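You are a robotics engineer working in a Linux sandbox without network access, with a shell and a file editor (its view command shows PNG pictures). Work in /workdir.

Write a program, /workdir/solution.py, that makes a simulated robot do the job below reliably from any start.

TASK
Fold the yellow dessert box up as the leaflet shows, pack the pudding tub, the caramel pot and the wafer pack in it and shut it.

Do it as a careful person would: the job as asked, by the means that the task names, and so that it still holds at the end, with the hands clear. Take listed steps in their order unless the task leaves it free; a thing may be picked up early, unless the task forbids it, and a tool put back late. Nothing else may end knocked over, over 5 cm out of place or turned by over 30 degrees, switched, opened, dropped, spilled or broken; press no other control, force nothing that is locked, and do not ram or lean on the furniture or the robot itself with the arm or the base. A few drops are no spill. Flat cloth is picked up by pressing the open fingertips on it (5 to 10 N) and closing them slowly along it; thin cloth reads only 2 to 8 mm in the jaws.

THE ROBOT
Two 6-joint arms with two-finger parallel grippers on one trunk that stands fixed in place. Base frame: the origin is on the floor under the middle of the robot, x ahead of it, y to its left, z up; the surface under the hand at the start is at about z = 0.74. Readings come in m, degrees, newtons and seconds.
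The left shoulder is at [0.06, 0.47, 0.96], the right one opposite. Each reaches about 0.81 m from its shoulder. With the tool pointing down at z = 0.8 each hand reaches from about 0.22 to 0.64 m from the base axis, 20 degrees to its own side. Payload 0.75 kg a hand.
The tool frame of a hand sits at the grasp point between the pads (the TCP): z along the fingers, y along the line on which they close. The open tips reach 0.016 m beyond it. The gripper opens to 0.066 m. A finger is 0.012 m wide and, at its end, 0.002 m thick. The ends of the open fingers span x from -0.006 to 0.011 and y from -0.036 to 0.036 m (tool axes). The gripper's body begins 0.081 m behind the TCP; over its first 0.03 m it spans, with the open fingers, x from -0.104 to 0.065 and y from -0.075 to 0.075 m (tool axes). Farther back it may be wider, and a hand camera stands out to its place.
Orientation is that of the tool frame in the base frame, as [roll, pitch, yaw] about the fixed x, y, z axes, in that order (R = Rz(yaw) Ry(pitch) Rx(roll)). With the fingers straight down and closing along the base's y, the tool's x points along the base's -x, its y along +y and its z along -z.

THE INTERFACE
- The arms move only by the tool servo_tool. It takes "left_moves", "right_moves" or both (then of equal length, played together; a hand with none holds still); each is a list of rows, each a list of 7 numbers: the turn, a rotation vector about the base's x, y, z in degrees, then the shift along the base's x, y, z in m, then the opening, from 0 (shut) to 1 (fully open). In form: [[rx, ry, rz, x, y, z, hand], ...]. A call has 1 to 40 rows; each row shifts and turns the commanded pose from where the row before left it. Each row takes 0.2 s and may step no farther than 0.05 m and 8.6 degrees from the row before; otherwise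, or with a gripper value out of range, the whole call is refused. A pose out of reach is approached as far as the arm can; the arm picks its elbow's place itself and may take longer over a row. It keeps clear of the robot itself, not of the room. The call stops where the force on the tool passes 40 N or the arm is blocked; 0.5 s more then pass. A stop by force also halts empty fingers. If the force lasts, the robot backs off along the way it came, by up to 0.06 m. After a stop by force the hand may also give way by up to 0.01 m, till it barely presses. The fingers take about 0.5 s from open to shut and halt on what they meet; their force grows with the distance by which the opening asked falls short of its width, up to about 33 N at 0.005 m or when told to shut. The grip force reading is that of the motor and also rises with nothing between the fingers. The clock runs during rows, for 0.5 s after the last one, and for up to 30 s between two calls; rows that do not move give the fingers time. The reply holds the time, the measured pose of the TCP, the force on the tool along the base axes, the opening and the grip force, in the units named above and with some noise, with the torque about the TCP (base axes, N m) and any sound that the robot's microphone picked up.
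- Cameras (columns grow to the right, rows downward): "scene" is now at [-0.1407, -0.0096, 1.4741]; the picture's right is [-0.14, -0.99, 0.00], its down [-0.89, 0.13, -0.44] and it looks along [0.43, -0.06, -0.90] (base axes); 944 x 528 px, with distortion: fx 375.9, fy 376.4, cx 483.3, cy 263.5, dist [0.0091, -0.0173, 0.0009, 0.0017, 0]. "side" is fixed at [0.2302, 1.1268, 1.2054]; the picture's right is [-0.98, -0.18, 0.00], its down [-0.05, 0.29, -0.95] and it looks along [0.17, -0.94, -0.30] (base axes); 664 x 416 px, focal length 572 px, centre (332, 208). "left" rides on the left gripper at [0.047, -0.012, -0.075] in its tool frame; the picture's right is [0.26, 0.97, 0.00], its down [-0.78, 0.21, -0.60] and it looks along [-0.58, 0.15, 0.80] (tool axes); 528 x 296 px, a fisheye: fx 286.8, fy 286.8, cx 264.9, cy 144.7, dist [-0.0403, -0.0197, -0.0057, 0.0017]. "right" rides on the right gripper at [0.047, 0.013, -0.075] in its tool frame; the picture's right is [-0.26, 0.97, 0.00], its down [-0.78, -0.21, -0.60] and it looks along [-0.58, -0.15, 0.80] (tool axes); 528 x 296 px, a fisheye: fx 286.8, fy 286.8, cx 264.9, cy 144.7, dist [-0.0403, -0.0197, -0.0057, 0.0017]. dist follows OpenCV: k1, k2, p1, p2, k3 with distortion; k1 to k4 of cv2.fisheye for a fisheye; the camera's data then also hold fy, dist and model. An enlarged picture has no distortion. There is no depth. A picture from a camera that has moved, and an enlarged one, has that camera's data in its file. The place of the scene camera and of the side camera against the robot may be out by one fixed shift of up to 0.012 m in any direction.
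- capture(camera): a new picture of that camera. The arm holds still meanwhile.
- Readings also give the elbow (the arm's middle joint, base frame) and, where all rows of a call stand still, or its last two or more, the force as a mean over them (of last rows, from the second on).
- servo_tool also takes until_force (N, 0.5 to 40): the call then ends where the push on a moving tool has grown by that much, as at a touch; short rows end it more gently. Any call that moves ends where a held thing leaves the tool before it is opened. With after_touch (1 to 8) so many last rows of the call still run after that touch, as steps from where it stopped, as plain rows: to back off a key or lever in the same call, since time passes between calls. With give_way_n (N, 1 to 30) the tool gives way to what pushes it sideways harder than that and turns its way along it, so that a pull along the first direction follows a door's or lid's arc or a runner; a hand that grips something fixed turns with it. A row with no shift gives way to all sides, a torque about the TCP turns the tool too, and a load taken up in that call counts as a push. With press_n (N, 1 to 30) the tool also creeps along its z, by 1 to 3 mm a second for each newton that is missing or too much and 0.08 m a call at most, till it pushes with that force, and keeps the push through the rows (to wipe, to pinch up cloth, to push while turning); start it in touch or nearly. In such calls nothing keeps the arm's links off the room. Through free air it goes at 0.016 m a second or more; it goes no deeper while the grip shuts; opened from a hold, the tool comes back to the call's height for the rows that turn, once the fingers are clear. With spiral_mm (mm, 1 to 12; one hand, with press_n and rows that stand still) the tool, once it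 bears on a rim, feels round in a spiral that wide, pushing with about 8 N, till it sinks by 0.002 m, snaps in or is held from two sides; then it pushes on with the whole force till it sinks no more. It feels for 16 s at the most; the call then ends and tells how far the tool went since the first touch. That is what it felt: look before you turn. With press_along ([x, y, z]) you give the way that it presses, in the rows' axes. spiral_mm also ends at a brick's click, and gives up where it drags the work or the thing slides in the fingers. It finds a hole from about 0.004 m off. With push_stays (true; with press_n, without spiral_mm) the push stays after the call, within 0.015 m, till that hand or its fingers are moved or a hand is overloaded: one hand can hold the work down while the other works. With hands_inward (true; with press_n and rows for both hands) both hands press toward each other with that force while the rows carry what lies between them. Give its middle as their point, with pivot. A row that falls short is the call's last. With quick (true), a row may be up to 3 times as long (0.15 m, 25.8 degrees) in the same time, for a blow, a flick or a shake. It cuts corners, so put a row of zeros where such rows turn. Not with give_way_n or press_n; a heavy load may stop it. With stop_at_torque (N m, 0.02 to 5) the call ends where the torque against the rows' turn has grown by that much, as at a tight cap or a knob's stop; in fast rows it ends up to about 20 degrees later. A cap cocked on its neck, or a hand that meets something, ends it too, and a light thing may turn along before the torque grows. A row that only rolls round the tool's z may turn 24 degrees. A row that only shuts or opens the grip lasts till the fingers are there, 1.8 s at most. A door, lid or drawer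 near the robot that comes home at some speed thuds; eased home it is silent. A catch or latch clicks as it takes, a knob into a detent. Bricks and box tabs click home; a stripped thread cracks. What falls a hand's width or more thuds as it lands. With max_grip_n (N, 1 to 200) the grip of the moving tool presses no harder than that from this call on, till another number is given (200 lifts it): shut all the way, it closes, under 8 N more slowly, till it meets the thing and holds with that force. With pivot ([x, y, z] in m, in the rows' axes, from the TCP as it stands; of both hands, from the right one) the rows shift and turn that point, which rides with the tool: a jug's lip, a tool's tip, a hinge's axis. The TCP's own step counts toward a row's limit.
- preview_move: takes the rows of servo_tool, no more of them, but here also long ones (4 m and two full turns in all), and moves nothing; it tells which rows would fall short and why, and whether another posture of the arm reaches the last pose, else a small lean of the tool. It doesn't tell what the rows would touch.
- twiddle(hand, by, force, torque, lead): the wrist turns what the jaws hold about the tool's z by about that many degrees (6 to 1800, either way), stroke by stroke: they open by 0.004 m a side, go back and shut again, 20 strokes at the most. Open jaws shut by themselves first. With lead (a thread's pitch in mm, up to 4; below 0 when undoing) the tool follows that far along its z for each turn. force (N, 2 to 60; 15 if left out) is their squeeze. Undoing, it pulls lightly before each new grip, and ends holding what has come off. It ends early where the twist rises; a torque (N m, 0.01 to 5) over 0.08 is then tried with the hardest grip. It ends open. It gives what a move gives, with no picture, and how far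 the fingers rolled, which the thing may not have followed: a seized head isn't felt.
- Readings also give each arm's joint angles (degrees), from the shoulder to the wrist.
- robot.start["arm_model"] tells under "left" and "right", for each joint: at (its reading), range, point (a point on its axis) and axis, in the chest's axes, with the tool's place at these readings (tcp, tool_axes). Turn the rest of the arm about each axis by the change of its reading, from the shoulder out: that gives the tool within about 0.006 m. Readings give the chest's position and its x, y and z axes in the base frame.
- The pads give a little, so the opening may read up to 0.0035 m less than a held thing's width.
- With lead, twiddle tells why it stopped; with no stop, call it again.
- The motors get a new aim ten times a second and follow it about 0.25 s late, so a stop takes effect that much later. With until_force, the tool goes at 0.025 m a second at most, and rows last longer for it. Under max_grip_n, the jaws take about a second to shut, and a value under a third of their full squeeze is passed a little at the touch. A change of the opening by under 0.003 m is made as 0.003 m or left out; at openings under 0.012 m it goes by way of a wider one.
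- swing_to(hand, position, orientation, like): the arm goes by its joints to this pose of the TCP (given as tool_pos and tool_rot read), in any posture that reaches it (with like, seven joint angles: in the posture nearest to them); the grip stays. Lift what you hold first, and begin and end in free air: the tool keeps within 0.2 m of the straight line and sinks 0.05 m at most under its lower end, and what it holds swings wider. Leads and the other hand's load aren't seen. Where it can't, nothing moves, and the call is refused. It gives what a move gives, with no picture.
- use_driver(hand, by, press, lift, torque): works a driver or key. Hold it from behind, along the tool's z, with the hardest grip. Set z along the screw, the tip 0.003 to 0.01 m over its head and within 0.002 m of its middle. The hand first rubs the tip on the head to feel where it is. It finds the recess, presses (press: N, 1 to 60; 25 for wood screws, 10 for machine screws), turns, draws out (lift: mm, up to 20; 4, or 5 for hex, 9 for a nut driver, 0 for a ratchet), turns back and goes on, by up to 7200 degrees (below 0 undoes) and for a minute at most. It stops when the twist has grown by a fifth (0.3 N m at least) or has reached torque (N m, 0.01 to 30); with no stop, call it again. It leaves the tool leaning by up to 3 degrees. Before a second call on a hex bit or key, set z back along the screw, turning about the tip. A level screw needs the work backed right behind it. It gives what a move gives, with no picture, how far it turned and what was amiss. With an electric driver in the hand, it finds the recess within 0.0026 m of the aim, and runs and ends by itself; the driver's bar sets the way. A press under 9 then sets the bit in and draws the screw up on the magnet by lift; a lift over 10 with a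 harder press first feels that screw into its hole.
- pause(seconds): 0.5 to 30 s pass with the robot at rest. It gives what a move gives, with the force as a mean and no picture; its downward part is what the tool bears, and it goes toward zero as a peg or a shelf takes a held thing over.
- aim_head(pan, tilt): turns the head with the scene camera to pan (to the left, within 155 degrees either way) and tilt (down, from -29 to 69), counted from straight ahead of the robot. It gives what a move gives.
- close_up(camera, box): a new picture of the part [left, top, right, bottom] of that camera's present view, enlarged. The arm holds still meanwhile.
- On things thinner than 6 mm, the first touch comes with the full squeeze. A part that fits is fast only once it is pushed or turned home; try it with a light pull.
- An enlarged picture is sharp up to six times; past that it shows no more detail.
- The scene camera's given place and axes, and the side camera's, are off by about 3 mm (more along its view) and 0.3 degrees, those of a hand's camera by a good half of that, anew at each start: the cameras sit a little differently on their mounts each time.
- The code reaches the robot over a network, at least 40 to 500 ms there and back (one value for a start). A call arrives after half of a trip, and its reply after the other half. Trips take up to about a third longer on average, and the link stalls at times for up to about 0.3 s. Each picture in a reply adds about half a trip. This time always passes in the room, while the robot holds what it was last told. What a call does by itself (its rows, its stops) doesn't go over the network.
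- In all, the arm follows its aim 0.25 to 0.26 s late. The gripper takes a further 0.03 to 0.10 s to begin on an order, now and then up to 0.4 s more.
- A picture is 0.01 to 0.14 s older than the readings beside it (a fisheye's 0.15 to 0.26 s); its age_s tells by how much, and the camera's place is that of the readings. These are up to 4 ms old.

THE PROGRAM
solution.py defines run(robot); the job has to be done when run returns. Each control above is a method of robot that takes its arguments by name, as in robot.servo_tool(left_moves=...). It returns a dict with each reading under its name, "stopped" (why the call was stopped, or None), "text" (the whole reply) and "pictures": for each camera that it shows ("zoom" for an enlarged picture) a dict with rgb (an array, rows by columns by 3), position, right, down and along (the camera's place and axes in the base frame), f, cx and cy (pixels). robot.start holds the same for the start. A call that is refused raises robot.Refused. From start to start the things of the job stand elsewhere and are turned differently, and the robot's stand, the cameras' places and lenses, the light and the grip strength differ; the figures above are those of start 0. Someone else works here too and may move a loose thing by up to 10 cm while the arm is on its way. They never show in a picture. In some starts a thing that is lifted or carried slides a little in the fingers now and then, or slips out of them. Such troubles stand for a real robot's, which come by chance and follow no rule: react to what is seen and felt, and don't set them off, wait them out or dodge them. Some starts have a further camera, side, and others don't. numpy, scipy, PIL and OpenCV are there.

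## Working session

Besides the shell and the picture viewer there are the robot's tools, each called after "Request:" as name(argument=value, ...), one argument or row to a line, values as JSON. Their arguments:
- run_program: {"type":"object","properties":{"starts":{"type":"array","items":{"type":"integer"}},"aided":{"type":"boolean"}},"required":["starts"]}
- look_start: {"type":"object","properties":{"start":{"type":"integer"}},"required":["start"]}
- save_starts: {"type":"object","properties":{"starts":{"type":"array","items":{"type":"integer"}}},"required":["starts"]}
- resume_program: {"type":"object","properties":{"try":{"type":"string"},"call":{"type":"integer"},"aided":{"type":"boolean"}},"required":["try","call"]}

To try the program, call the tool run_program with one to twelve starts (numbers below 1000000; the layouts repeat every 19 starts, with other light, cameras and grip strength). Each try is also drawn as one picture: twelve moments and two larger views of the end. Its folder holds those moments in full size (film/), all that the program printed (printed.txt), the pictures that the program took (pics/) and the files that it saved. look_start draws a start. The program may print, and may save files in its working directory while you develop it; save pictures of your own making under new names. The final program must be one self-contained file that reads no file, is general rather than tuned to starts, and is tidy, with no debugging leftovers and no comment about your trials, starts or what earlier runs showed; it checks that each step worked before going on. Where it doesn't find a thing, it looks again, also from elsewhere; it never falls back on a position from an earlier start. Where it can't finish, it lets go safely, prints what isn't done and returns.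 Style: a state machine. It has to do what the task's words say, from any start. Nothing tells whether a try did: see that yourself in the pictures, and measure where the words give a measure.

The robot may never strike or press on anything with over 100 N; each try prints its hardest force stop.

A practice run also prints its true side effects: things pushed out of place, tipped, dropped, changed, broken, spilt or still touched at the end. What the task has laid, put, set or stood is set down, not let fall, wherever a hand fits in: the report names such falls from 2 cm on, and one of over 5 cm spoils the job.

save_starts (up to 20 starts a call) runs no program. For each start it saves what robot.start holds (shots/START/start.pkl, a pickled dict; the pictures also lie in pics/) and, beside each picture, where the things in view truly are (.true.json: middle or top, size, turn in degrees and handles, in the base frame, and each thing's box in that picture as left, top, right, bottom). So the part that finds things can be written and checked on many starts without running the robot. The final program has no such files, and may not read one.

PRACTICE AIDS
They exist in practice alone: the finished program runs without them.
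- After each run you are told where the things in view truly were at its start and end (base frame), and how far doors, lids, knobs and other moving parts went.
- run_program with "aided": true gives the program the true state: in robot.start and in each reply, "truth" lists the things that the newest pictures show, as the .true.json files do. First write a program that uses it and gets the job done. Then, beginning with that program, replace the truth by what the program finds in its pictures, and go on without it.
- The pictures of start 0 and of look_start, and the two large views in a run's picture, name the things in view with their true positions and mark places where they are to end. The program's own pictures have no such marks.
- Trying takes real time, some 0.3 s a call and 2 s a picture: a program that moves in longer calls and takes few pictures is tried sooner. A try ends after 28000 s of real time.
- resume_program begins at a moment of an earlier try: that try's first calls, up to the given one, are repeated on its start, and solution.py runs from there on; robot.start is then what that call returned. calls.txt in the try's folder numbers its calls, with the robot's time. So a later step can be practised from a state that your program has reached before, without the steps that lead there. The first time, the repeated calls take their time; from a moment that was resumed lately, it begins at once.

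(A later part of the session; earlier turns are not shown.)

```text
truly, at the end (base frame, m): yellow dessert box middle [0.392, 0.015, 0.757], turned -179.0 degrees; pudding tub middle [0.344, 0.014, 0.775], turned 75.0 degrees; yellow dessert box inside top [0.392, 0.013, 0.759], turned -179.0 degrees; caramel pot middle [0.394, -0.01, 0.775], turned -10.0 degrees; wafer pack middle [0.439, 0.011, 0.775], turned 94.0 degrees; yellow dessert box wall top middle [0.391, 0.078, 0.806], turned to 88.8 degrees (shut 90.0, open 0.0); yellow dessert box right front ear middle [0.328, 0.077, 0.782], turned to 89.6 degrees (shut 90.0, open 0.0); yellow dessert box front wall middle [0.391, 0.082, 0.782], turned to 89.4 degrees (shut 90.0, open 0.0); white prep board middle [0.441, -0.111, 0.748], turned -90.0 degrees; yellow dessert box inner wall middle [0.391, 0.075, 0.782], turned to 90.3 degrees (shut 90.0, open 0.0); yellow dessert box lid flap middle [0.391, 0.07, 0.782], turned to 85.5 degrees (shut 90.0, open 0.0); yellow dessert box left front ear middle [0.453, 0.08, 0.782], turned to 89.6 degrees (shut 90.0, open 0.0); yellow dessert box right back ear middle [0.329, -0.05, 0.782], turned to 89.8 degrees (shut 90.0, open 0.0); yellow dessert box back wall middle [0.394, -0.053, 0.782], turned to 87.6 degrees (shut 90.0, open 0.0)
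truly, parts that move: yellow dessert box right side turns from 90 (shut) to 0 (open) degrees: 0 at the start, -0.1 to 147.2 on the way, 89.7 at the end; yellow dessert box right back ear turns from 90 (shut) to 0 (open) degrees: 0 at the start, -28.1 to 172 on the way, 89.8 at the end; yellow dessert box right front ear turns from 90 (shut) to 0 (open) degrees: -0 at the start, -28.1 to 141.8 on the way, 89.6 at the end; yellow dessert box back wall turns from 90 (shut) to 0 (open) degrees: -0 at the start, -3.4 to 90.7 on the way, 87.6 at the end; yellow dessert box right lid wing turns from 90 (shut) to 0 (open) degrees: 0 at the start, -0.5 to 172 on the way, 98.6 at the end; yellow dessert box front wall turns from 90 (shut) to 0 (open) degrees: -0 at the start, -0 to 90.6 on the way, 89.4 at the end; yellow dessert box lid turns from 90 (shut) to 0 (open) degrees: 0 at the start, 0 to 94.2 on the way, 94.2 at the end; yellow dessert box wall top turns from 90 (shut) to 0 (open) degrees: -0 at the start, -0 to 96.5 on the way, 88.8 at the end
The box is folded, packed and shut.

start 113: the program ran to its end; ended at 1271 s after 478 calls; force stops 0; side effects: none; picture: runs/081_start113/film.png
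truly, at the start (base frame, m): yellow dessert box middle [0.493, -0.149, 0.757], turned 179.0 degrees; pudding tub middle [0.417, 0.075, 0.772], turned 164.0 degrees; yellow dessert box inside top [0.493, -0.151, 0.759], turned 179.0 degrees; caramel pot middle [0.411, 0.222, 0.772], turned 12.0 degrees; wafer pack middle [0.488, 0.105, 0.772], turned 97.0 degrees; yellow dessert box right side middle [0.378, -0.147, 0.757], turned to 0.0 degrees (shut 90.0, open 0.0); yellow dessert box right back ear middle [0.376, -0.237, 0.757], turned to 0.0 degrees (shut 90.0, open 0.0); yellow dessert box right front ear middle [0.379, -0.055, 0.757], turned to -0.0 degrees (shut 90.0, open 0.0); white prep board middle [0.493, -0.151, 0.748], turned -91.0 degrees; yellow dessert box right lid wing middle [0.386, -0.326, 0.757], turned to 0.0 degrees (shut 90.0, open 0.0); yellow dessert box front wall middle [0.495, -0.058, 0.757], turned to -0.0 degrees (shut 90.0, open 0.0); yellow dessert box back wall middle [0.492, -0.24, 0.757], turned to -0.0 degrees (shut 90.0, open 0.0); yellow dessert box wall top middle [0.495, -0.031, 0.757], turned to -0.0 degrees (shut 90.0, open 0.0); yellow dessert box inner wall middle [0.495, -0.004, 0.757], turned to 0.0 degrees (shut 90.0, open 0.0); yellow dessert box lid middle [0.491, -0.325, 0.757], turned to 0.0 degrees (shut 90.0, open 0.0); yellow dessert box left side middle [0.609, -0.151, 0.757], turned to 0.0 degrees (shut 90.0, open 0.0)
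truly, at the end (base frame, m): yellow dessert box middle [0.428, 0.042, 0.757], turned -180.0 degrees; pudding tub middle [0.378, 0.039, 0.775], turned 167.0 degrees; yellow dessert box inside top [0.428, 0.04, 0.759], turned -180.0 degrees; caramel pot middle [0.427, 0.021, 0.775], turned 12.0 degrees; wafer pack middle [0.475, 0.036, 0.775], turned 91.0 degrees; yellow dessert box right front ear middle [0.365, 0.105, 0.782], turned to 89.6 degrees (shut 90.0, open 0.0); yellow dessert box wall top middle [0.428, 0.106, 0.806], turned to 84.4 degrees (shut 90.0, open 0.0); yellow dessert box front wall middle [0.428, 0.109, 0.782], turned to 89.4 degrees (shut 90.0, open 0.0); white prep board middle [0.493, -0.15, 0.748], turned -91.0 degrees; yellow dessert box inner wall middle [0.428, 0.102, 0.783], turned to 94.7 degrees (shut 90.0, open 0.0); yellow dessert box lid flap middle [0.428, 0.097, 0.782], turned to 85.7 degrees (shut 90.0, open 0.0); yellow dessert box left front ear middle [0.49, 0.106, 0.782], turned to 89.6 degrees (shut 90.0, open 0.0); yellow dessert box right side middle [0.336, 0.042, 0.782], turned to 89.7 degrees (shut 90.0, open 0.0); yellow dessert box right lid wing middle [0.343, 0.037, 0.786], turned to 96.4 degrees (shut 90.0, open 0.0)
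truly, parts that move: yellow dessert box right side turns from 90 (shut) to 0 (open) degrees: 0 at the start, -0.4 to 146.7 on the way, 89.7 at the end; yellow dessert box right back ear turns from 90 (shut) to 0 (open) degrees: 0 at the start, -27.6 to 170.3 on the way, 94 at the end; yellow dessert box right front ear turns from 90 (shut) to 0 (open) degrees: -0 at the start, -27.6 to 140.4 on the way, 89.6 at the end; yellow dessert box right lid wing turns from 90 (shut) to 0 (open) degrees: 0 at the start, -1.9 to 172 on the way, 96.4 at the end; yellow dessert box front wall turns from 90 (shut) to 0 (open) degrees: -0 at the start, -0 to 90.7 on the way, 89.4 at the end; yellow dessert box back wall turns from 90 (shut) to 0 (open) degrees: -0 at the start, -3.3 to 90.7 on the way, 90.7 at the end; yellow dessert box wall top turns from 90 (shut) to 0 (open) degrees: -0 at the start, -0 to 96.5 on the way, 84.4 at the end; yellow dessert box inner wall turns from 90 (shut) to 0 (open) degrees: 0 at the start, 0 to 108.5 on the way, 94.7 at the end
fold_wings: a pose was out of reach
fold_wings: a pose was out of reach
fold_wings: a pose was out of reach
The box is folded, packed and shut.

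start 105: the program ran to its end; ended at 1220 s after 512 calls; force stops 0; side effects: none; picture: runs/081_start105/film.png
truly, at the start (base frame, m): yellow dessert box middle [0.432, -0.169, 0.757], turned -179.0 degrees; pudding tub middle [0.414, 0.085, 0.772], turned 39.0 degrees; yellow dessert box inside top [0.432, -0.171, 0.759], turned -179.0 degrees; caramel pot middle [0.585, 0.138, 0.772], turned -140.0 degrees; wafer pack middle [0.466, 0.186, 0.772], turned 133.0 degrees; yellow dessert box right side middle [0.316, -0.17, 0.757], turned to 0.0 degrees (shut 90.0, open 0.0); yellow dessert box right back ear middle [0.317, -0.261, 0.757], turned to 0.0 degrees (shut 90.0, open 0.0); yellow dessert box back wall middle [0.433, -0.26, 0.757], turned to -0.0 degrees (shut 90.0, open 0.0); white prep board middle [0.432, -0.171, 0.748], turned -89.0 degrees; yellow dessert box front wall middle [0.431, -0.078, 0.757], turned to -0.0 degrees (shut 90.0, open 0.0); yellow dessert box right front ear middle [0.315, -0.078, 0.757], turned to -0.0 degrees (shut 90.0, open 0.0); yellow dessert box wall top middle [0.431, -0.051, 0.757], turned to -0.0 degrees (shut 90.0, open 0.0); yellow dessert box right lid wing middle [0.329, -0.349, 0.757], turned to 0.0 degrees (shut 90.0, open 0.0); yellow dessert box lid middle [0.434, -0.345, 0.757], turned to 0.0 degrees (shut 90.0, open 0.0); yellow dessert box left side middle [0.547, -0.168, 0.757], turned to 0.0 degrees (shut 90.0, open 0.0); yellow dessert box inner wall middle [0.43, -0.024, 0.757], turned to 0.0 degrees (shut 90.0, open 0.0)
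truly, at the end (base frame, m): yellow dessert box middle [0.394, 0.006, 0.757], turned -179.0 degrees; pudding tub middle [0.344, 0.002, 0.775], turned 39.0 degrees; yellow dessert box inside top [0.394, 0.004, 0.759], turned -179.0 degrees; caramel pot middle [0.395, -0.02, 0.775], turned -138.0 degrees; wafer pack middle [0.442, -0.001, 0.775], turned 91.0 degrees; white prep board middle [0.432, -0.17, 0.748], turned -89.0 degrees; yellow dessert box wall top middle [0.392, 0.069, 0.806], turned to 82.9 degrees (shut 90.0, open 0.0); yellow dessert box right front ear middle [0.33, 0.068, 0.782], turned to 89.6 degrees (shut 90.0, open 0.0); yellow dessert box front wall middle [0.392, 0.073, 0.782], turned to 89.4 degrees (shut 90.0, open 0.0); yellow dessert box inner wall middle [0.392, 0.065, 0.783], turned to 96.1 degrees (shut 90.0, open 0.0); yellow dessert box right back ear middle [0.33, -0.059, 0.782], turned to 90.5 degrees (shut 90.0, open 0.0); yellow dessert box back wall middle [0.395, -0.062, 0.782], turned to 87.6 degrees (shut 90.0, open 0.0); yellow dessert box lid flap middle [0.392, 0.061, 0.78], turned to 84.6 degrees (shut 90.0, open 0.0); yellow dessert box left front ear middle [0.454, 0.071, 0.782], turned to 89.6 degrees (shut 90.0, open 0.0); yellow dessert box left back ear middle [0.46, -0.056, 0.782], turned to 90.5 degrees (shut 90.0, open 0.0)
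truly, parts that move: yellow dessert box right side turns from 90 (shut) to 0 (open) degrees: 0 at the start, 0 to 146.2 on the way, 89.8 at the end; yellow dessert box right back ear turns from 90 (shut) to 0 (open) degrees: 0 at the start, -26.3 to 170.4 on the way, 90.5 at the end; yellow dessert box back wall turns from 90 (shut) to 0 (open) degrees: -0 at the start, -3.4 to 90.7 on the way, 87.6 at the end; yellow dessert box front wall turns from 90 (shut) to 0 (open) degrees: -0 at the start, -0 to 91 on the way, 89.4 at the end; yellow dessert box right front ear turns from 90 (shut) to 0 (open) degrees: -0 at the start, -26.4 to 139.7 on the way, 89.6 at the end; yellow dessert box wall top turns from 90 (shut) to 0 (open) degrees: -0 at the start, -0 to 96.6 on the way, 82.9 at the end; yellow dessert box right lid wing turns from 90 (shut) to 0 (open) degrees: 0 at the start, -0.3 to 172 on the way, 92.2 at the end; yellow dessert box lid turns from 90 (shut) to 0 (open) degrees: 0 at the start, -0.6 to 95.1 on the way, 95.1 at the end
The box is folded, packed and shut.

start 102: the program ran to its end; ended at 1677 s after 684 calls; force stops 0; side effects: none; picture: runs/081_start102/film.png
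truly, at the start (base frame, m): yellow dessert box middle [0.432, -0.17, 0.757], turned -179.0 degrees; pudding tub middle [0.285, 0.152, 0.772], turned 169.0 degrees; yellow dessert box inside top [0.432, -0.171, 0.759], turned -179.0 degrees; caramel pot middle [0.552, 0.053, 0.772], turned -151.0 degrees; wafer pack middle [0.37, 0.185, 0.772], turned -141.0 degrees; yellow dessert box right side middle [0.316, -0.171, 0.757], turned to 0.0 degrees (shut 90.0, open 0.0); yellow dessert box right front ear middle [0.316, -0.078, 0.757], turned to -0.0 degrees (shut 90.0, open 0.0); yellow dessert box front wall middle [0.431, -0.079, 0.757], turned to -0.0 degrees (shut 90.0, open 0.0); yellow dessert box wall top middle [0.431, -0.051, 0.757], turned to -0.0 degrees (shut 90.0, open 0.0); white prep board middle [0.432, -0.171, 0.748], turned -89.0 degrees; yellow dessert box right back ear middle [0.318, -0.261, 0.757], turned to 0.0 degrees (shut 90.0, open 0.0); yellow dessert box inner wall middle [0.431, -0.024, 0.757], turned to 0.0 degrees (shut 90.0, open 0.0); yellow dessert box back wall middle [0.433, -0.26, 0.757], turned to -0.0 degrees (shut 90.0, open 0.0); yellow dessert box left side middle [0.548, -0.168, 0.757], turned to 0.0 degrees (shut 90.0, open 0.0); yellow dessert box left front ear middle [0.547, -0.076, 0.757], turned to -0.0 degrees (shut 90.0, open 0.0); yellow dessert box right lid wing middle [0.329, -0.35, 0.757], turned to 0.0 degrees (shut 90.0, open 0.0)
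truly, at the end (base frame, m): yellow dessert box middle [0.392, -0.005, 0.757], turned 180.0 degrees; pudding tub middle [0.344, -0.008, 0.775], turned 138.0 degrees; yellow dessert box inside top [0.392, -0.007, 0.759], turned 180.0 degrees; caramel pot middle [0.391, -0.026, 0.775], turned -150.0 degrees; wafer pack middle [0.44, -0.013, 0.775], turned -90.0 degrees; yellow dessert box lid flap middle [0.391, -0.173, 0.905], turned to 55.5 degrees (shut 90.0, open 0.0); yellow dessert box lid middle [0.391, -0.146, 0.836], turned to 21.2 degrees (shut 90.0, open 0.0); yellow dessert box right lid wing middle [0.305, -0.133, 0.848], turned to 93.5 degrees (shut 90.0, open 0.0); white prep board middle [0.432, -0.171, 0.748], turned -89.0 degrees; yellow dessert box left lid wing middle [0.477, -0.133, 0.848], turned to 94.1 degrees (shut 90.0, open 0.0); yellow dessert box back wall middle [0.391, -0.092, 0.771], turned to 34.7 degrees (shut 90.0, open 0.0); yellow dessert box wall top middle [0.392, 0.058, 0.806], turned to 83.7 degrees (shut 90.0, open 0.0); yellow dessert box right front ear middle [0.329, 0.058, 0.782], turned to 89.6 degrees (shut 90.0, open 0.0); yellow dessert box front wall middle [0.392, 0.061, 0.782], turned to 89.4 degrees (shut 90.0, open 0.0); yellow dessert box right back ear middle [0.326, -0.067, 0.782], turned to 93.9 degrees (shut 90.0, open 0.0); yellow dessert box inner wall middle [0.392, 0.054, 0.783], turned to 95.4 degrees (shut 90.0, open 0.0)
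truly, parts that move: yellow dessert box right side turns from 90 (shut) to 0 (open) degrees: 0 at the start, 0 to 146.6 on the way, 88.9 at the end; yellow dessert box right front ear turns from 90 (shut) to 0 (open) degrees: -0 at the start, -27.4 to 140.9 on the way, 89.6 at the end; yellow dessert box front wall turns from 90 (shut) to 0 (open) degrees: -0 at the start, -0 to 91.1 on the way, 89.4 at the end; yellow dessert box wall top turns from 90 (shut) to 0 (open) degrees: -0 at the start, -0 to 96.7 on the way, 83.7 at the end; yellow dessert box right back ear turns from 90 (shut) to 0 (open) degrees: 0 at the start, -27.4 to 172 on the way, 93.9 at the end; yellow dessert box inner wall turns from 90 (shut) to 0 (open) degrees: 0 at the start, 0 to 109 on the way, 95.4 at the end; yellow dessert box back wall turns from 90 (shut) to 0 (open) degrees: -0 at the start, -3.3 to 85.3 on the way, 34.7 at the end; yellow dessert box left side turns from 90 (shut) to 0 (open) degrees: 0 at the start, 0 to 144.1 on the way, 88.8 at the end
pack: the caramel pot is no longer where it was
pack: the caramel pot is nowhere to be seen
pack: the caramel pot is nowhere to be seen
pack: the caramel pot is nowhere to be seen
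pack: the caramel pot is nowhere to be seen
pack: the caramel pot is nowhere to be seen
pack: the caramel pot is nowhere to be seen
pack: the caramel pot is nowhere to be seen
pack: the caramel pot is nowhere to be seen
pack: the caramel pot is nowhere to be seen
pack: the caramel pot is nowhere to be seen
pack: the caramel pot is nowhere to be seen
pack: the caramel pot is nowhere to be seen
pack: the caramel pot is nowhere to be seen
pack: the caramel pot is nowhere to be seen
pack: the caramel pot is nowhere to be seen
pack: the caramel pot is nowhere to be seen
pack: the caramel pot is nowhere to be seen
pack: the caramel pot is nowhere to be seen
pack: the caramel pot is nowhere to be seen
pack: the caramel pot is nowhere to be seen
pack: the caramel pot is nowhere to be seen
pack: the caramel pot is nowhere to be seen
pack: the caramel pot is nowhere to be seen
pack: the caramel pot is nowhere to be seen
pack: the caramel pot is nowhere to be seen
Not done: pack and all that follows (25 tries to recover were not enough).

start 109: the program ran to its end; ended at 1232 s after 490 calls; force stops 0; side effects: none; picture: runs/081_start109/film.png
truly, at the start (base frame, m): yellow dessert box middle [0.387, -0.207, 0.757], turned -178.0 degrees; pudding tub middle [0.462, 0.164, 0.772], turned -69.0 degrees; yellow dessert box inside top [0.387, -0.209, 0.759], turned -178.0 degrees; caramel pot middle [0.346, 0.167, 0.772], turned 179.0 degrees; wafer pack middle [0.324, 0.101, 0.772], turned -174.0 degrees; white prep board middle [0.387, -0.209, 0.748], turned -88.0 degrees; yellow dessert box front wall middle [0.385, -0.116, 0.757], turned to -0.0 degrees (shut 90.0, open 0.0); yellow dessert box right side middle [0.272, -0.21, 0.757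], turned to 0.0 degrees (shut 90.0, open 0.0); yellow dessert box back wall middle [0.39, -0.298, 0.757], turned to -0.0 degrees (shut 90.0, open 0.0); yellow dessert box wall top middle [0.384, -0.089, 0.757], turned to -0.0 degrees (shut 90.0, open 0.0); yellow dessert box right front ear middle [0.269, -0.118, 0.757], turned to -0.0 degrees (shut 90.0, open 0.0); yellow dessert box left side middle [0.503, -0.204, 0.757], turned to 0.0 degrees (shut 90.0, open 0.0); yellow dessert box inner wall middle [0.383, -0.062, 0.757], turned to 0.0 degrees (shut 90.0, open 0.0); yellow dessert box right back ear middle [0.274, -0.301, 0.757], turned to 0.0 degrees (shut 90.0, open 0.0); yellow dessert box left front ear middle [0.5, -0.111, 0.757], turned to -0.0 degrees (shut 90.0, open 0.0); yellow dessert box left back ear middle [0.505, -0.294, 0.757], turned to 0.0 degrees (shut 90.0, open 0.0)
truly, at the end (base frame, m): yellow dessert box middle [0.405, -0.12, 0.757], turned 159.0 degrees; pudding tub middle [0.458, 0.249, 0.756], turned -69.0 degrees; yellow dessert box inside top [0.405, -0.122, 0.759], turned 159.0 degrees; caramel pot middle [0.35, 0.249, 0.756], turned 180.0 degrees; wafer pack middle [0.52, 0.323, 0.756], turned -88.0 degrees; yellow dessert box lid flap middle [0.345, -0.282, 0.902], turned to 56.0 degrees (shut 90.0, open 0.0); yellow dessert box lid middle [0.355, -0.254, 0.834], turned to 18.2 degrees (shut 90.0, open 0.0); yellow dessert box left lid wing middle [0.44, -0.272, 0.847], turned to 94.2 degrees (shut 90.0, open 0.0); yellow dessert box right lid wing middle [0.28, -0.212, 0.847], turned to 96.2 degrees (shut 90.0, open 0.0); yellow dessert box back wall middle [0.375, -0.201, 0.771], turned to 35.0 degrees (shut 90.0, open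 0.0); white prep board middle [0.387, -0.208, 0.748], turned -88.0 degrees; yellow dessert box left back ear middle [0.445, -0.201, 0.782], turned to 92.7 degrees (shut 90.0, open 0.0); yellow dessert box right back ear middle [0.323, -0.155, 0.782], turned to 92.5 degrees (shut 90.0, open 0.0); yellow dessert box left side middle [0.492, -0.153, 0.782], turned to 88.8 degrees (shut 90.0, open 0.0); yellow dessert box right side middle [0.319, -0.088, 0.782], turned to 88.8 degrees (shut 90.0, open 0.0); yellow dessert box wall top middle [0.428, -0.061, 0.806], turned to 80.8 degrees (shut 90.0, open 0.0)
truly, parts that move: yellow dessert box front wall turns from 90 (shut) to 0 (open) degrees: -0 at the start, -0 to 91.2 on the way, 89.5 at the end; yellow dessert box right side turns from 90 (shut) to 0 (open) degrees: 0 at the start, 0 to 147.1 on the way, 88.8 at the end; yellow dessert box back wall turns from 90 (shut) to 0 (open) degrees: -0 at the start, -3.4 to 84.6 on the way, 35 at the end; yellow dessert box wall top turns from 90 (shut) to 0 (open) degrees: -0 at the start, -0 to 96.7 on the way, 80.8 at the end; yellow dessert box right front ear turns from 90 (shut) to 0 (open) degrees: -0 at the start, -28 to 141.8 on the way, 89.6 at the end; yellow dessert box left side turns from 90 (shut) to 0 (open) degrees: 0 at the start, 0 to 143.3 on the way, 88.8 at the end; yellow dessert box inner wall turns from 90 (shut) to 0 (open) degrees: 0 at the start, 0 to 109.9 on the way, 98.2 at the end; yellow dessert box right back ear turns from 90 (shut) to 0 (open) degrees: 0 at the start, -28 to 170.4 on the way, 92.5 at the end
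Not done: pack and all that follows (6 tries to pack the wafer pack were not enough).

start 100: the program ran to its end; ended at 1127 s after 473 calls; force stops 0; side effects: none; picture: runs/081_start100/film.png
truly, at the start (base frame, m): yellow dessert box middle [0.395, -0.222, 0.757], turned -179.0 degrees; pudding tub middle [0.412, 0.211, 0.765], turned 1.0 degrees; yellow dessert box inside top [0.395, -0.224, 0.759], turned -179.0 degrees; caramel pot middle [0.408, 0.004, 0.772], turned 91.0 degrees; wafer pack middle [0.351, -0.004, 0.772], turned -97.0 degrees; yellow dessert box inner wall middle [0.394, -0.077, 0.757], turned to 0.0 degrees (shut 90.0, open 0.0); yellow dessert box wall top middle [0.394, -0.104, 0.757], turned to 0.0 degrees (shut 90.0, open 0.0); yellow dessert box right side middle [0.28, -0.223, 0.757], turned to 0.0 degrees (shut 90.0, open 0.0); white prep board middle [0.395, -0.224, 0.748], turned -89.0 degrees; yellow dessert box front wall middle [0.394, -0.132, 0.757], turned to -0.0 degrees (shut 90.0, open 0.0); yellow dessert box right front ear middle [0.279, -0.131, 0.757], turned to -0.0 degrees (shut 90.0, open 0.0); yellow dessert box back wall middle [0.396, -0.313, 0.757], turned to -0.0 degrees (shut 90.0, open 0.0); yellow dessert box right back ear middle [0.281, -0.314, 0.757], turned to 0.0 degrees (shut 90.0, open 0.0); yellow dessert box left side middle [0.511, -0.221, 0.757], turned to 0.0 degrees (shut 90.0, open 0.0); yellow dessert box left front ear middle [0.51, -0.129, 0.757], turned to -0.0 degrees (shut 90.0, open 0.0); yellow dessert box lid middle [0.397, -0.399, 0.757], turned to 0.0 degrees (shut 90.0, open 0.0)
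truly, at the end (base frame, m): yellow dessert box middle [0.388, 0.006, 0.757], turned -178.0 degrees; pudding tub middle [0.34, 0.003, 0.775], turned 7.0 degrees; yellow dessert box inside top [0.388, 0.004, 0.759], turned -178.0 degrees; caramel pot middle [0.389, -0.017, 0.775], turned 120.0 degrees; wafer pack middle [0.437, -0.001, 0.775], turned -88.0 degrees; white prep board middle [0.395, -0.223, 0.748], turned -89.0 degrees; yellow dessert box wall top middle [0.386, 0.069, 0.806], turned to 83.1 degrees (shut 90.0, open 0.0); yellow dessert box right front ear middle [0.324, 0.067, 0.782], turned to 89.6 degrees (shut 90.0, open 0.0); yellow dessert box front wall middle [0.386, 0.073, 0.782], turned to 89.4 degrees (shut 90.0, open 0.0); yellow dessert box inner wall middle [0.386, 0.066, 0.783], turned to 96.0 degrees (shut 90.0, open 0.0); yellow dessert box right back ear middle [0.326, -0.059, 0.782], turned to 89.8 degrees (shut 90.0, open 0.0); yellow dessert box lid flap middle [0.387, 0.061, 0.781], turned to 85.1 degrees (shut 90.0, open 0.0); yellow dessert box back wall middle [0.39, -0.062, 0.782], turned to 87.6 degrees (shut 90.0, open 0.0); yellow dessert box left front ear middle [0.449, 0.071, 0.782], turned to 89.6 degrees (shut 90.0, open 0.0)
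truly, parts that move: yellow dessert box inner wall turns from 90 (shut) to 0 (open) degrees: 0 at the start, 0 to 109.5 on the way, 96 at the end; yellow dessert box wall top turns from 90 (shut) to 0 (open) degrees: 0 at the start, 0 to 96.5 on the way, 83.1 at the end; yellow dessert box right side turns from 90 (shut) to 0 (open) degrees: 0 at the start, 0 to 147.8 on the way, 89.8 at the end; yellow dessert box front wall turns from 90 (shut) to 0 (open) degrees: -0 at the start, -0 to 91.3 on the way, 89.4 at the end; yellow dessert box right front ear turns from 90 (shut) to 0 (open) degrees: -0 at the start, -30 to 143.8 on the way, 89.6 at the end; yellow dessert box back wall turns from 90 (shut) to 0 (open) degrees: -0 at the start, -2.7 to 90.7 on the way, 87.6 at the end; yellow dessert box right back ear turns from 90 (shut) to 0 (open) degrees: 0 at the start, -30 to 171.1 on the way, 89.8 at the end; yellow dessert box left side turns from 90 (shut) to 0 (open) degrees: 0 at the start, 0 to 144.4 on the way, 89.8 at the end
The box is folded, packed and shut.

start 112: the program ran to its end; ended at 1278 s after 510 calls; force stops 0; side effects: none; picture: runs/081_start112/film.png
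truly, at the start (base frame, m): yellow dessert box middle [0.442, -0.246, 0.757], turned 179.0 degrees; pudding tub middle [0.315, -0.075, 0.772], turned 85.0 degrees; yellow dessert box inside top [0.442, -0.248, 0.759], turned 179.0 degrees; caramel pot middle [0.389, 0.128, 0.772], turned 145.0 degrees; wafer pack middle [0.468, 0.138, 0.772], turned -125.0 degrees; yellow dessert box right side middle [0.326, -0.245, 0.757], turned to 0.0 degrees (shut 90.0, open 0.0); yellow dessert box right front ear middle [0.328, -0.152, 0.757], turned to -0.0 degrees (shut 90.0, open 0.0); yellow dessert box right back ear middle [0.326, -0.335, 0.757], turned to 0.0 degrees (shut 90.0, open 0.0); white prep board middle [0.442, -0.248, 0.748], turned -91.0 degrees; yellow dessert box front wall middle [0.443, -0.155, 0.757], turned to -0.0 degrees (shut 90.0, open 0.0); yellow dessert box inner wall middle [0.444, -0.101, 0.757], turned to 0.0 degrees (shut 90.0, open 0.0); yellow dessert box wall top middle [0.443, -0.128, 0.757], turned to -0.0 degrees (shut 90.0, open 0.0); yellow dessert box back wall middle [0.441, -0.337, 0.757], turned to -0.0 degrees (shut 90.0, open 0.0); yellow dessert box right lid wing middle [0.335, -0.424, 0.757], turned to 0.0 degrees (shut 90.0, open 0.0); yellow dessert box left side middle [0.558, -0.248, 0.757], turned to 0.0 degrees (shut 90.0, open 0.0); yellow dessert box lid middle [0.44, -0.423, 0.757], turned to 0.0 degrees (shut 90.0, open 0.0)
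truly, at the end (base frame, m): yellow dessert box middle [0.384, 0.006, 0.757], turned -178.0 degrees; pudding tub middle [0.335, 0.005, 0.775], turned 58.0 degrees; yellow dessert box inside top [0.384, 0.004, 0.759], turned -178.0 degrees; caramel pot middle [0.387, -0.017, 0.775], turned 147.0 degrees; wafer pack middle [0.432, -0.001, 0.775], turned -89.0 degrees; white prep board middle [0.442, -0.247, 0.748], turned -91.0 degrees; yellow dessert box wall top middle [0.382, 0.069, 0.806], turned to 85.1 degrees (shut 90.0, open 0.0); yellow dessert box front wall middle [0.382, 0.072, 0.782], turned to 89.4 degrees (shut 90.0, open 0.0); yellow dessert box right front ear middle [0.32, 0.067, 0.782], turned to 89.6 degrees (shut 90.0, open 0.0); yellow dessert box inner wall middle [0.382, 0.065, 0.782], turned to 94.0 degrees (shut 90.0, open 0.0); yellow dessert box right back ear middle [0.321, -0.059, 0.782], turned to 90.2 degrees (shut 90.0, open 0.0); yellow dessert box lid flap middle [0.382, 0.061, 0.782], turned to 85.4 degrees (shut 90.0, open 0.0); yellow dessert box back wall middle [0.386, -0.062, 0.782], turned to 87.6 degrees (shut 90.0, open 0.0); yellow dessert box left front ear middle [0.445, 0.071, 0.782], turned to 89.6 degrees (shut 90.0, open 0.0)
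truly, parts that move: yellow dessert box right side turns from 90 (shut) to 0 (open) degrees: 0 at the start, 0 to 148.2 on the way, 89.8 at the end; yellow dessert box right front ear turns from 90 (shut) to 0 (open) degrees: -0 at the start, -31.6 to 142 on the way, 89.6 at the end; yellow dessert box right back ear turns from 90 (shut) to 0 (open) degrees: 0 at the start, -31.5 to 171.6 on the way, 90.2 at the end; yellow dessert box front wall turns from 90 (shut) to 0 (open) degrees: -0 at the start, -0 to 91 on the way, 89.4 at the end; yellow dessert box inner wall turns from 90 (shut) to 0 (open) degrees: 0 at the start, 0 to 110 on the way, 94 at the end; yellow dessert box wall top turns from 90 (shut) to 0 (open) degrees: -0 at the start, -0 to 96.5 on the way, 85.1 at the end; yellow dessert box back wall turns from 90 (shut) to 0 (open) degrees: -0 at the start, -3.4 to 90.7 on the way, 87.6 at the end; yellow dessert box right lid wing turns from 90 (shut) to 0 (open) degrees: 0 at the start, 0 to 172 on the way, 92 at the end
The box is folded, packed and shut.
```

```bash
cd /workdir; ls runs/081_start109/pics | grep png | tail -32 | tr '\n' ' '; echo; ls runs/081_start102/pics | grep png | tr '\n' ' ' | cut -c700-1500; echo; cat dev/mont.py; tail -5 runs/081_start109/calls.txt | cut -c1-200
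```

```text
282_zoom.png 310_zoom.png 319_zoom.png 325_zoom.png 344_zoom.png 359_zoom.png 369_zoom.png 381_zoom.png 391_zoom.png 402_zoom.png 411_zoom.png 418_zoom.png 419_zoom.png 421_left.png 441_zoom.png 442_zoom.png 443_zoom.png 445_left.png 465_zoom.png 466_zoom.png 468_left.png 482_zoom.png 483_zoom.png 485_left.png 500_zoom.png 501_zoom.png 503_left.png 522_zoom.png 523_zoom.png 526_left.png 545_zoom.png 546_zoom.png 
right.png 174_scene.png 175_zoom.png 187_zoom.png 196_zoom.png 197_zoom.png 206_zoom.png 207_zoom.png 221_zoom.png 235_zoom.png 252_zoom.png 260_zoom.png 261_zoom.png 278_zoom.png 279_zoom.png 287_zoom.png 302_zoom.png 303_zoom.png 306_left.png 308_left.png 332_zoom.png 340_zoom.png 346_zoom.png 367_zoom.png 383_zoom.png 394_zoom.png 406_zoom.png 417_zoom.png 429_zoom.png 438_zoom.png 445_zoom.png 446_zoom.png 448_left.png 465_zoom.png 466_zoom.png 469_left.png 472_zoom.png 473_zoom.png 475_left.png 494_zoom.png 495_zoom.png 497_left.png 516_zoom.png 517_zoom.png 519_left.png 521_left.png 524_left.png 526_zoom.png 527_zoom.png 529_left.png 531_left.png 533_left.png 535_zoom.png 536_zoom.png 538_left.png 540_left.png 542_left.png 544_zoom.png 545_zoom.png 547_left.png 549_left.png 551_left.p

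import sys,glob
from PIL import Image, ImageDraw
# usage: mont.py cols width files...
cols=int(sys.argv[1]); w=int(sys.argv[2]); fs=sys.argv[3:]
ims=[Image.open(f).convert('RGB') for f in fs]
h=max(int(i.size[1]*w/i.size[0]) for i in ims)
W=Image.new('RGB',(cols*w,h*((len(ims)+cols-1)//cols)))
for k,(im,f) in enumerate(zip(ims,fs)):
    im=im.resize((w,int(im.size[1]*w/im.size[0])),Image.LANCZOS)
    ImageDraw.Draw(im).text((3,3),f.split('/')[-1][:-4],fill=(255,0,0))
    W.paste(im,((k%cols)*w,(k//cols)*h))
W.save('/tmp/m.png')
486 1221.9 s servo_tool
487 1223.9 s servo_tool
488 1227.6 s servo_tool
489 1227.8 s close_up
490 1231.4 s close_up
```

View /workdir/runs/081_start109/film.png

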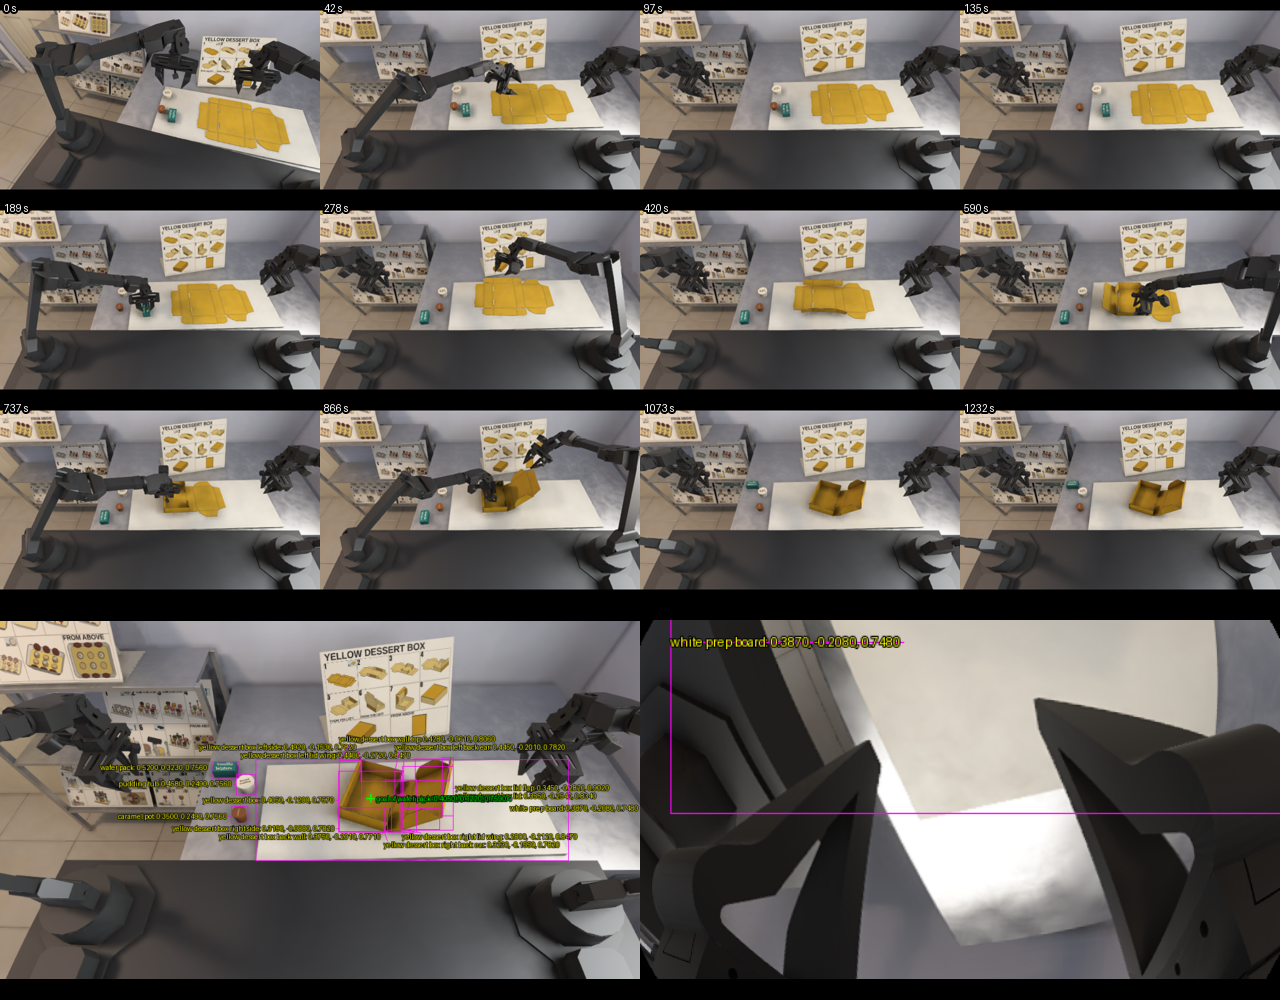

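```bash
cd /workdir; ls dev runs | head -120
```

```text
dev:
act.py
act_v1.py
act_v2.py
an10.py
an11.py
an12.py
an13.py
an14.py
an15.py
an16.py
an17.py
an18.py
an19.py
an20.py
an21.py
an22.py
an23.py
an24.py
an25.py
an26.py
an27.py
an30.py
an31.py
an32.py
an33.py
an34.py
an4.py
an40.py
an41.py
an42.py
an5.py
an9.py
b.sh
bot.py
carry.py
core.py
core_v1.py
dbg.py
dbg_v1.py
dry.sh
e1.py
e10.py
e11.py
e12.py
e13.py
e14.py
e15.py
e16.py
e17.py
e18.py
e19.py
e2.py
e20.py
e21.py
e22.py
e23.py
e24.py
e25.py
e26.py
e27.py
e28.py
e29.py
e3.py
e30.py
e31.py
e32.py
e4.py
e5.py
e6.py
e7.py
e8.py
e9.py
eyes.py
fake.py
final.sh
final_v1.txt
go.sh
job.py
kin.py
last.sh
lg.sh
lib0.py
looks.py
mk.sh
mkset.py
model.py
mont.py
off.py
ov.py
rect.py
snaps.py
sub.py
unused.py
v076
vis0.py
vision.py

runs:
002_start0
003_start0
004_start0
005_start0
006_start0
007_start0
008_start0
008_start21
009_start0
010_start6
011_start6
012_start6
013_start6
014_start6
015_start6
016_start0
016_start3
016_start6
017_start0
018_start0
019_start0
```

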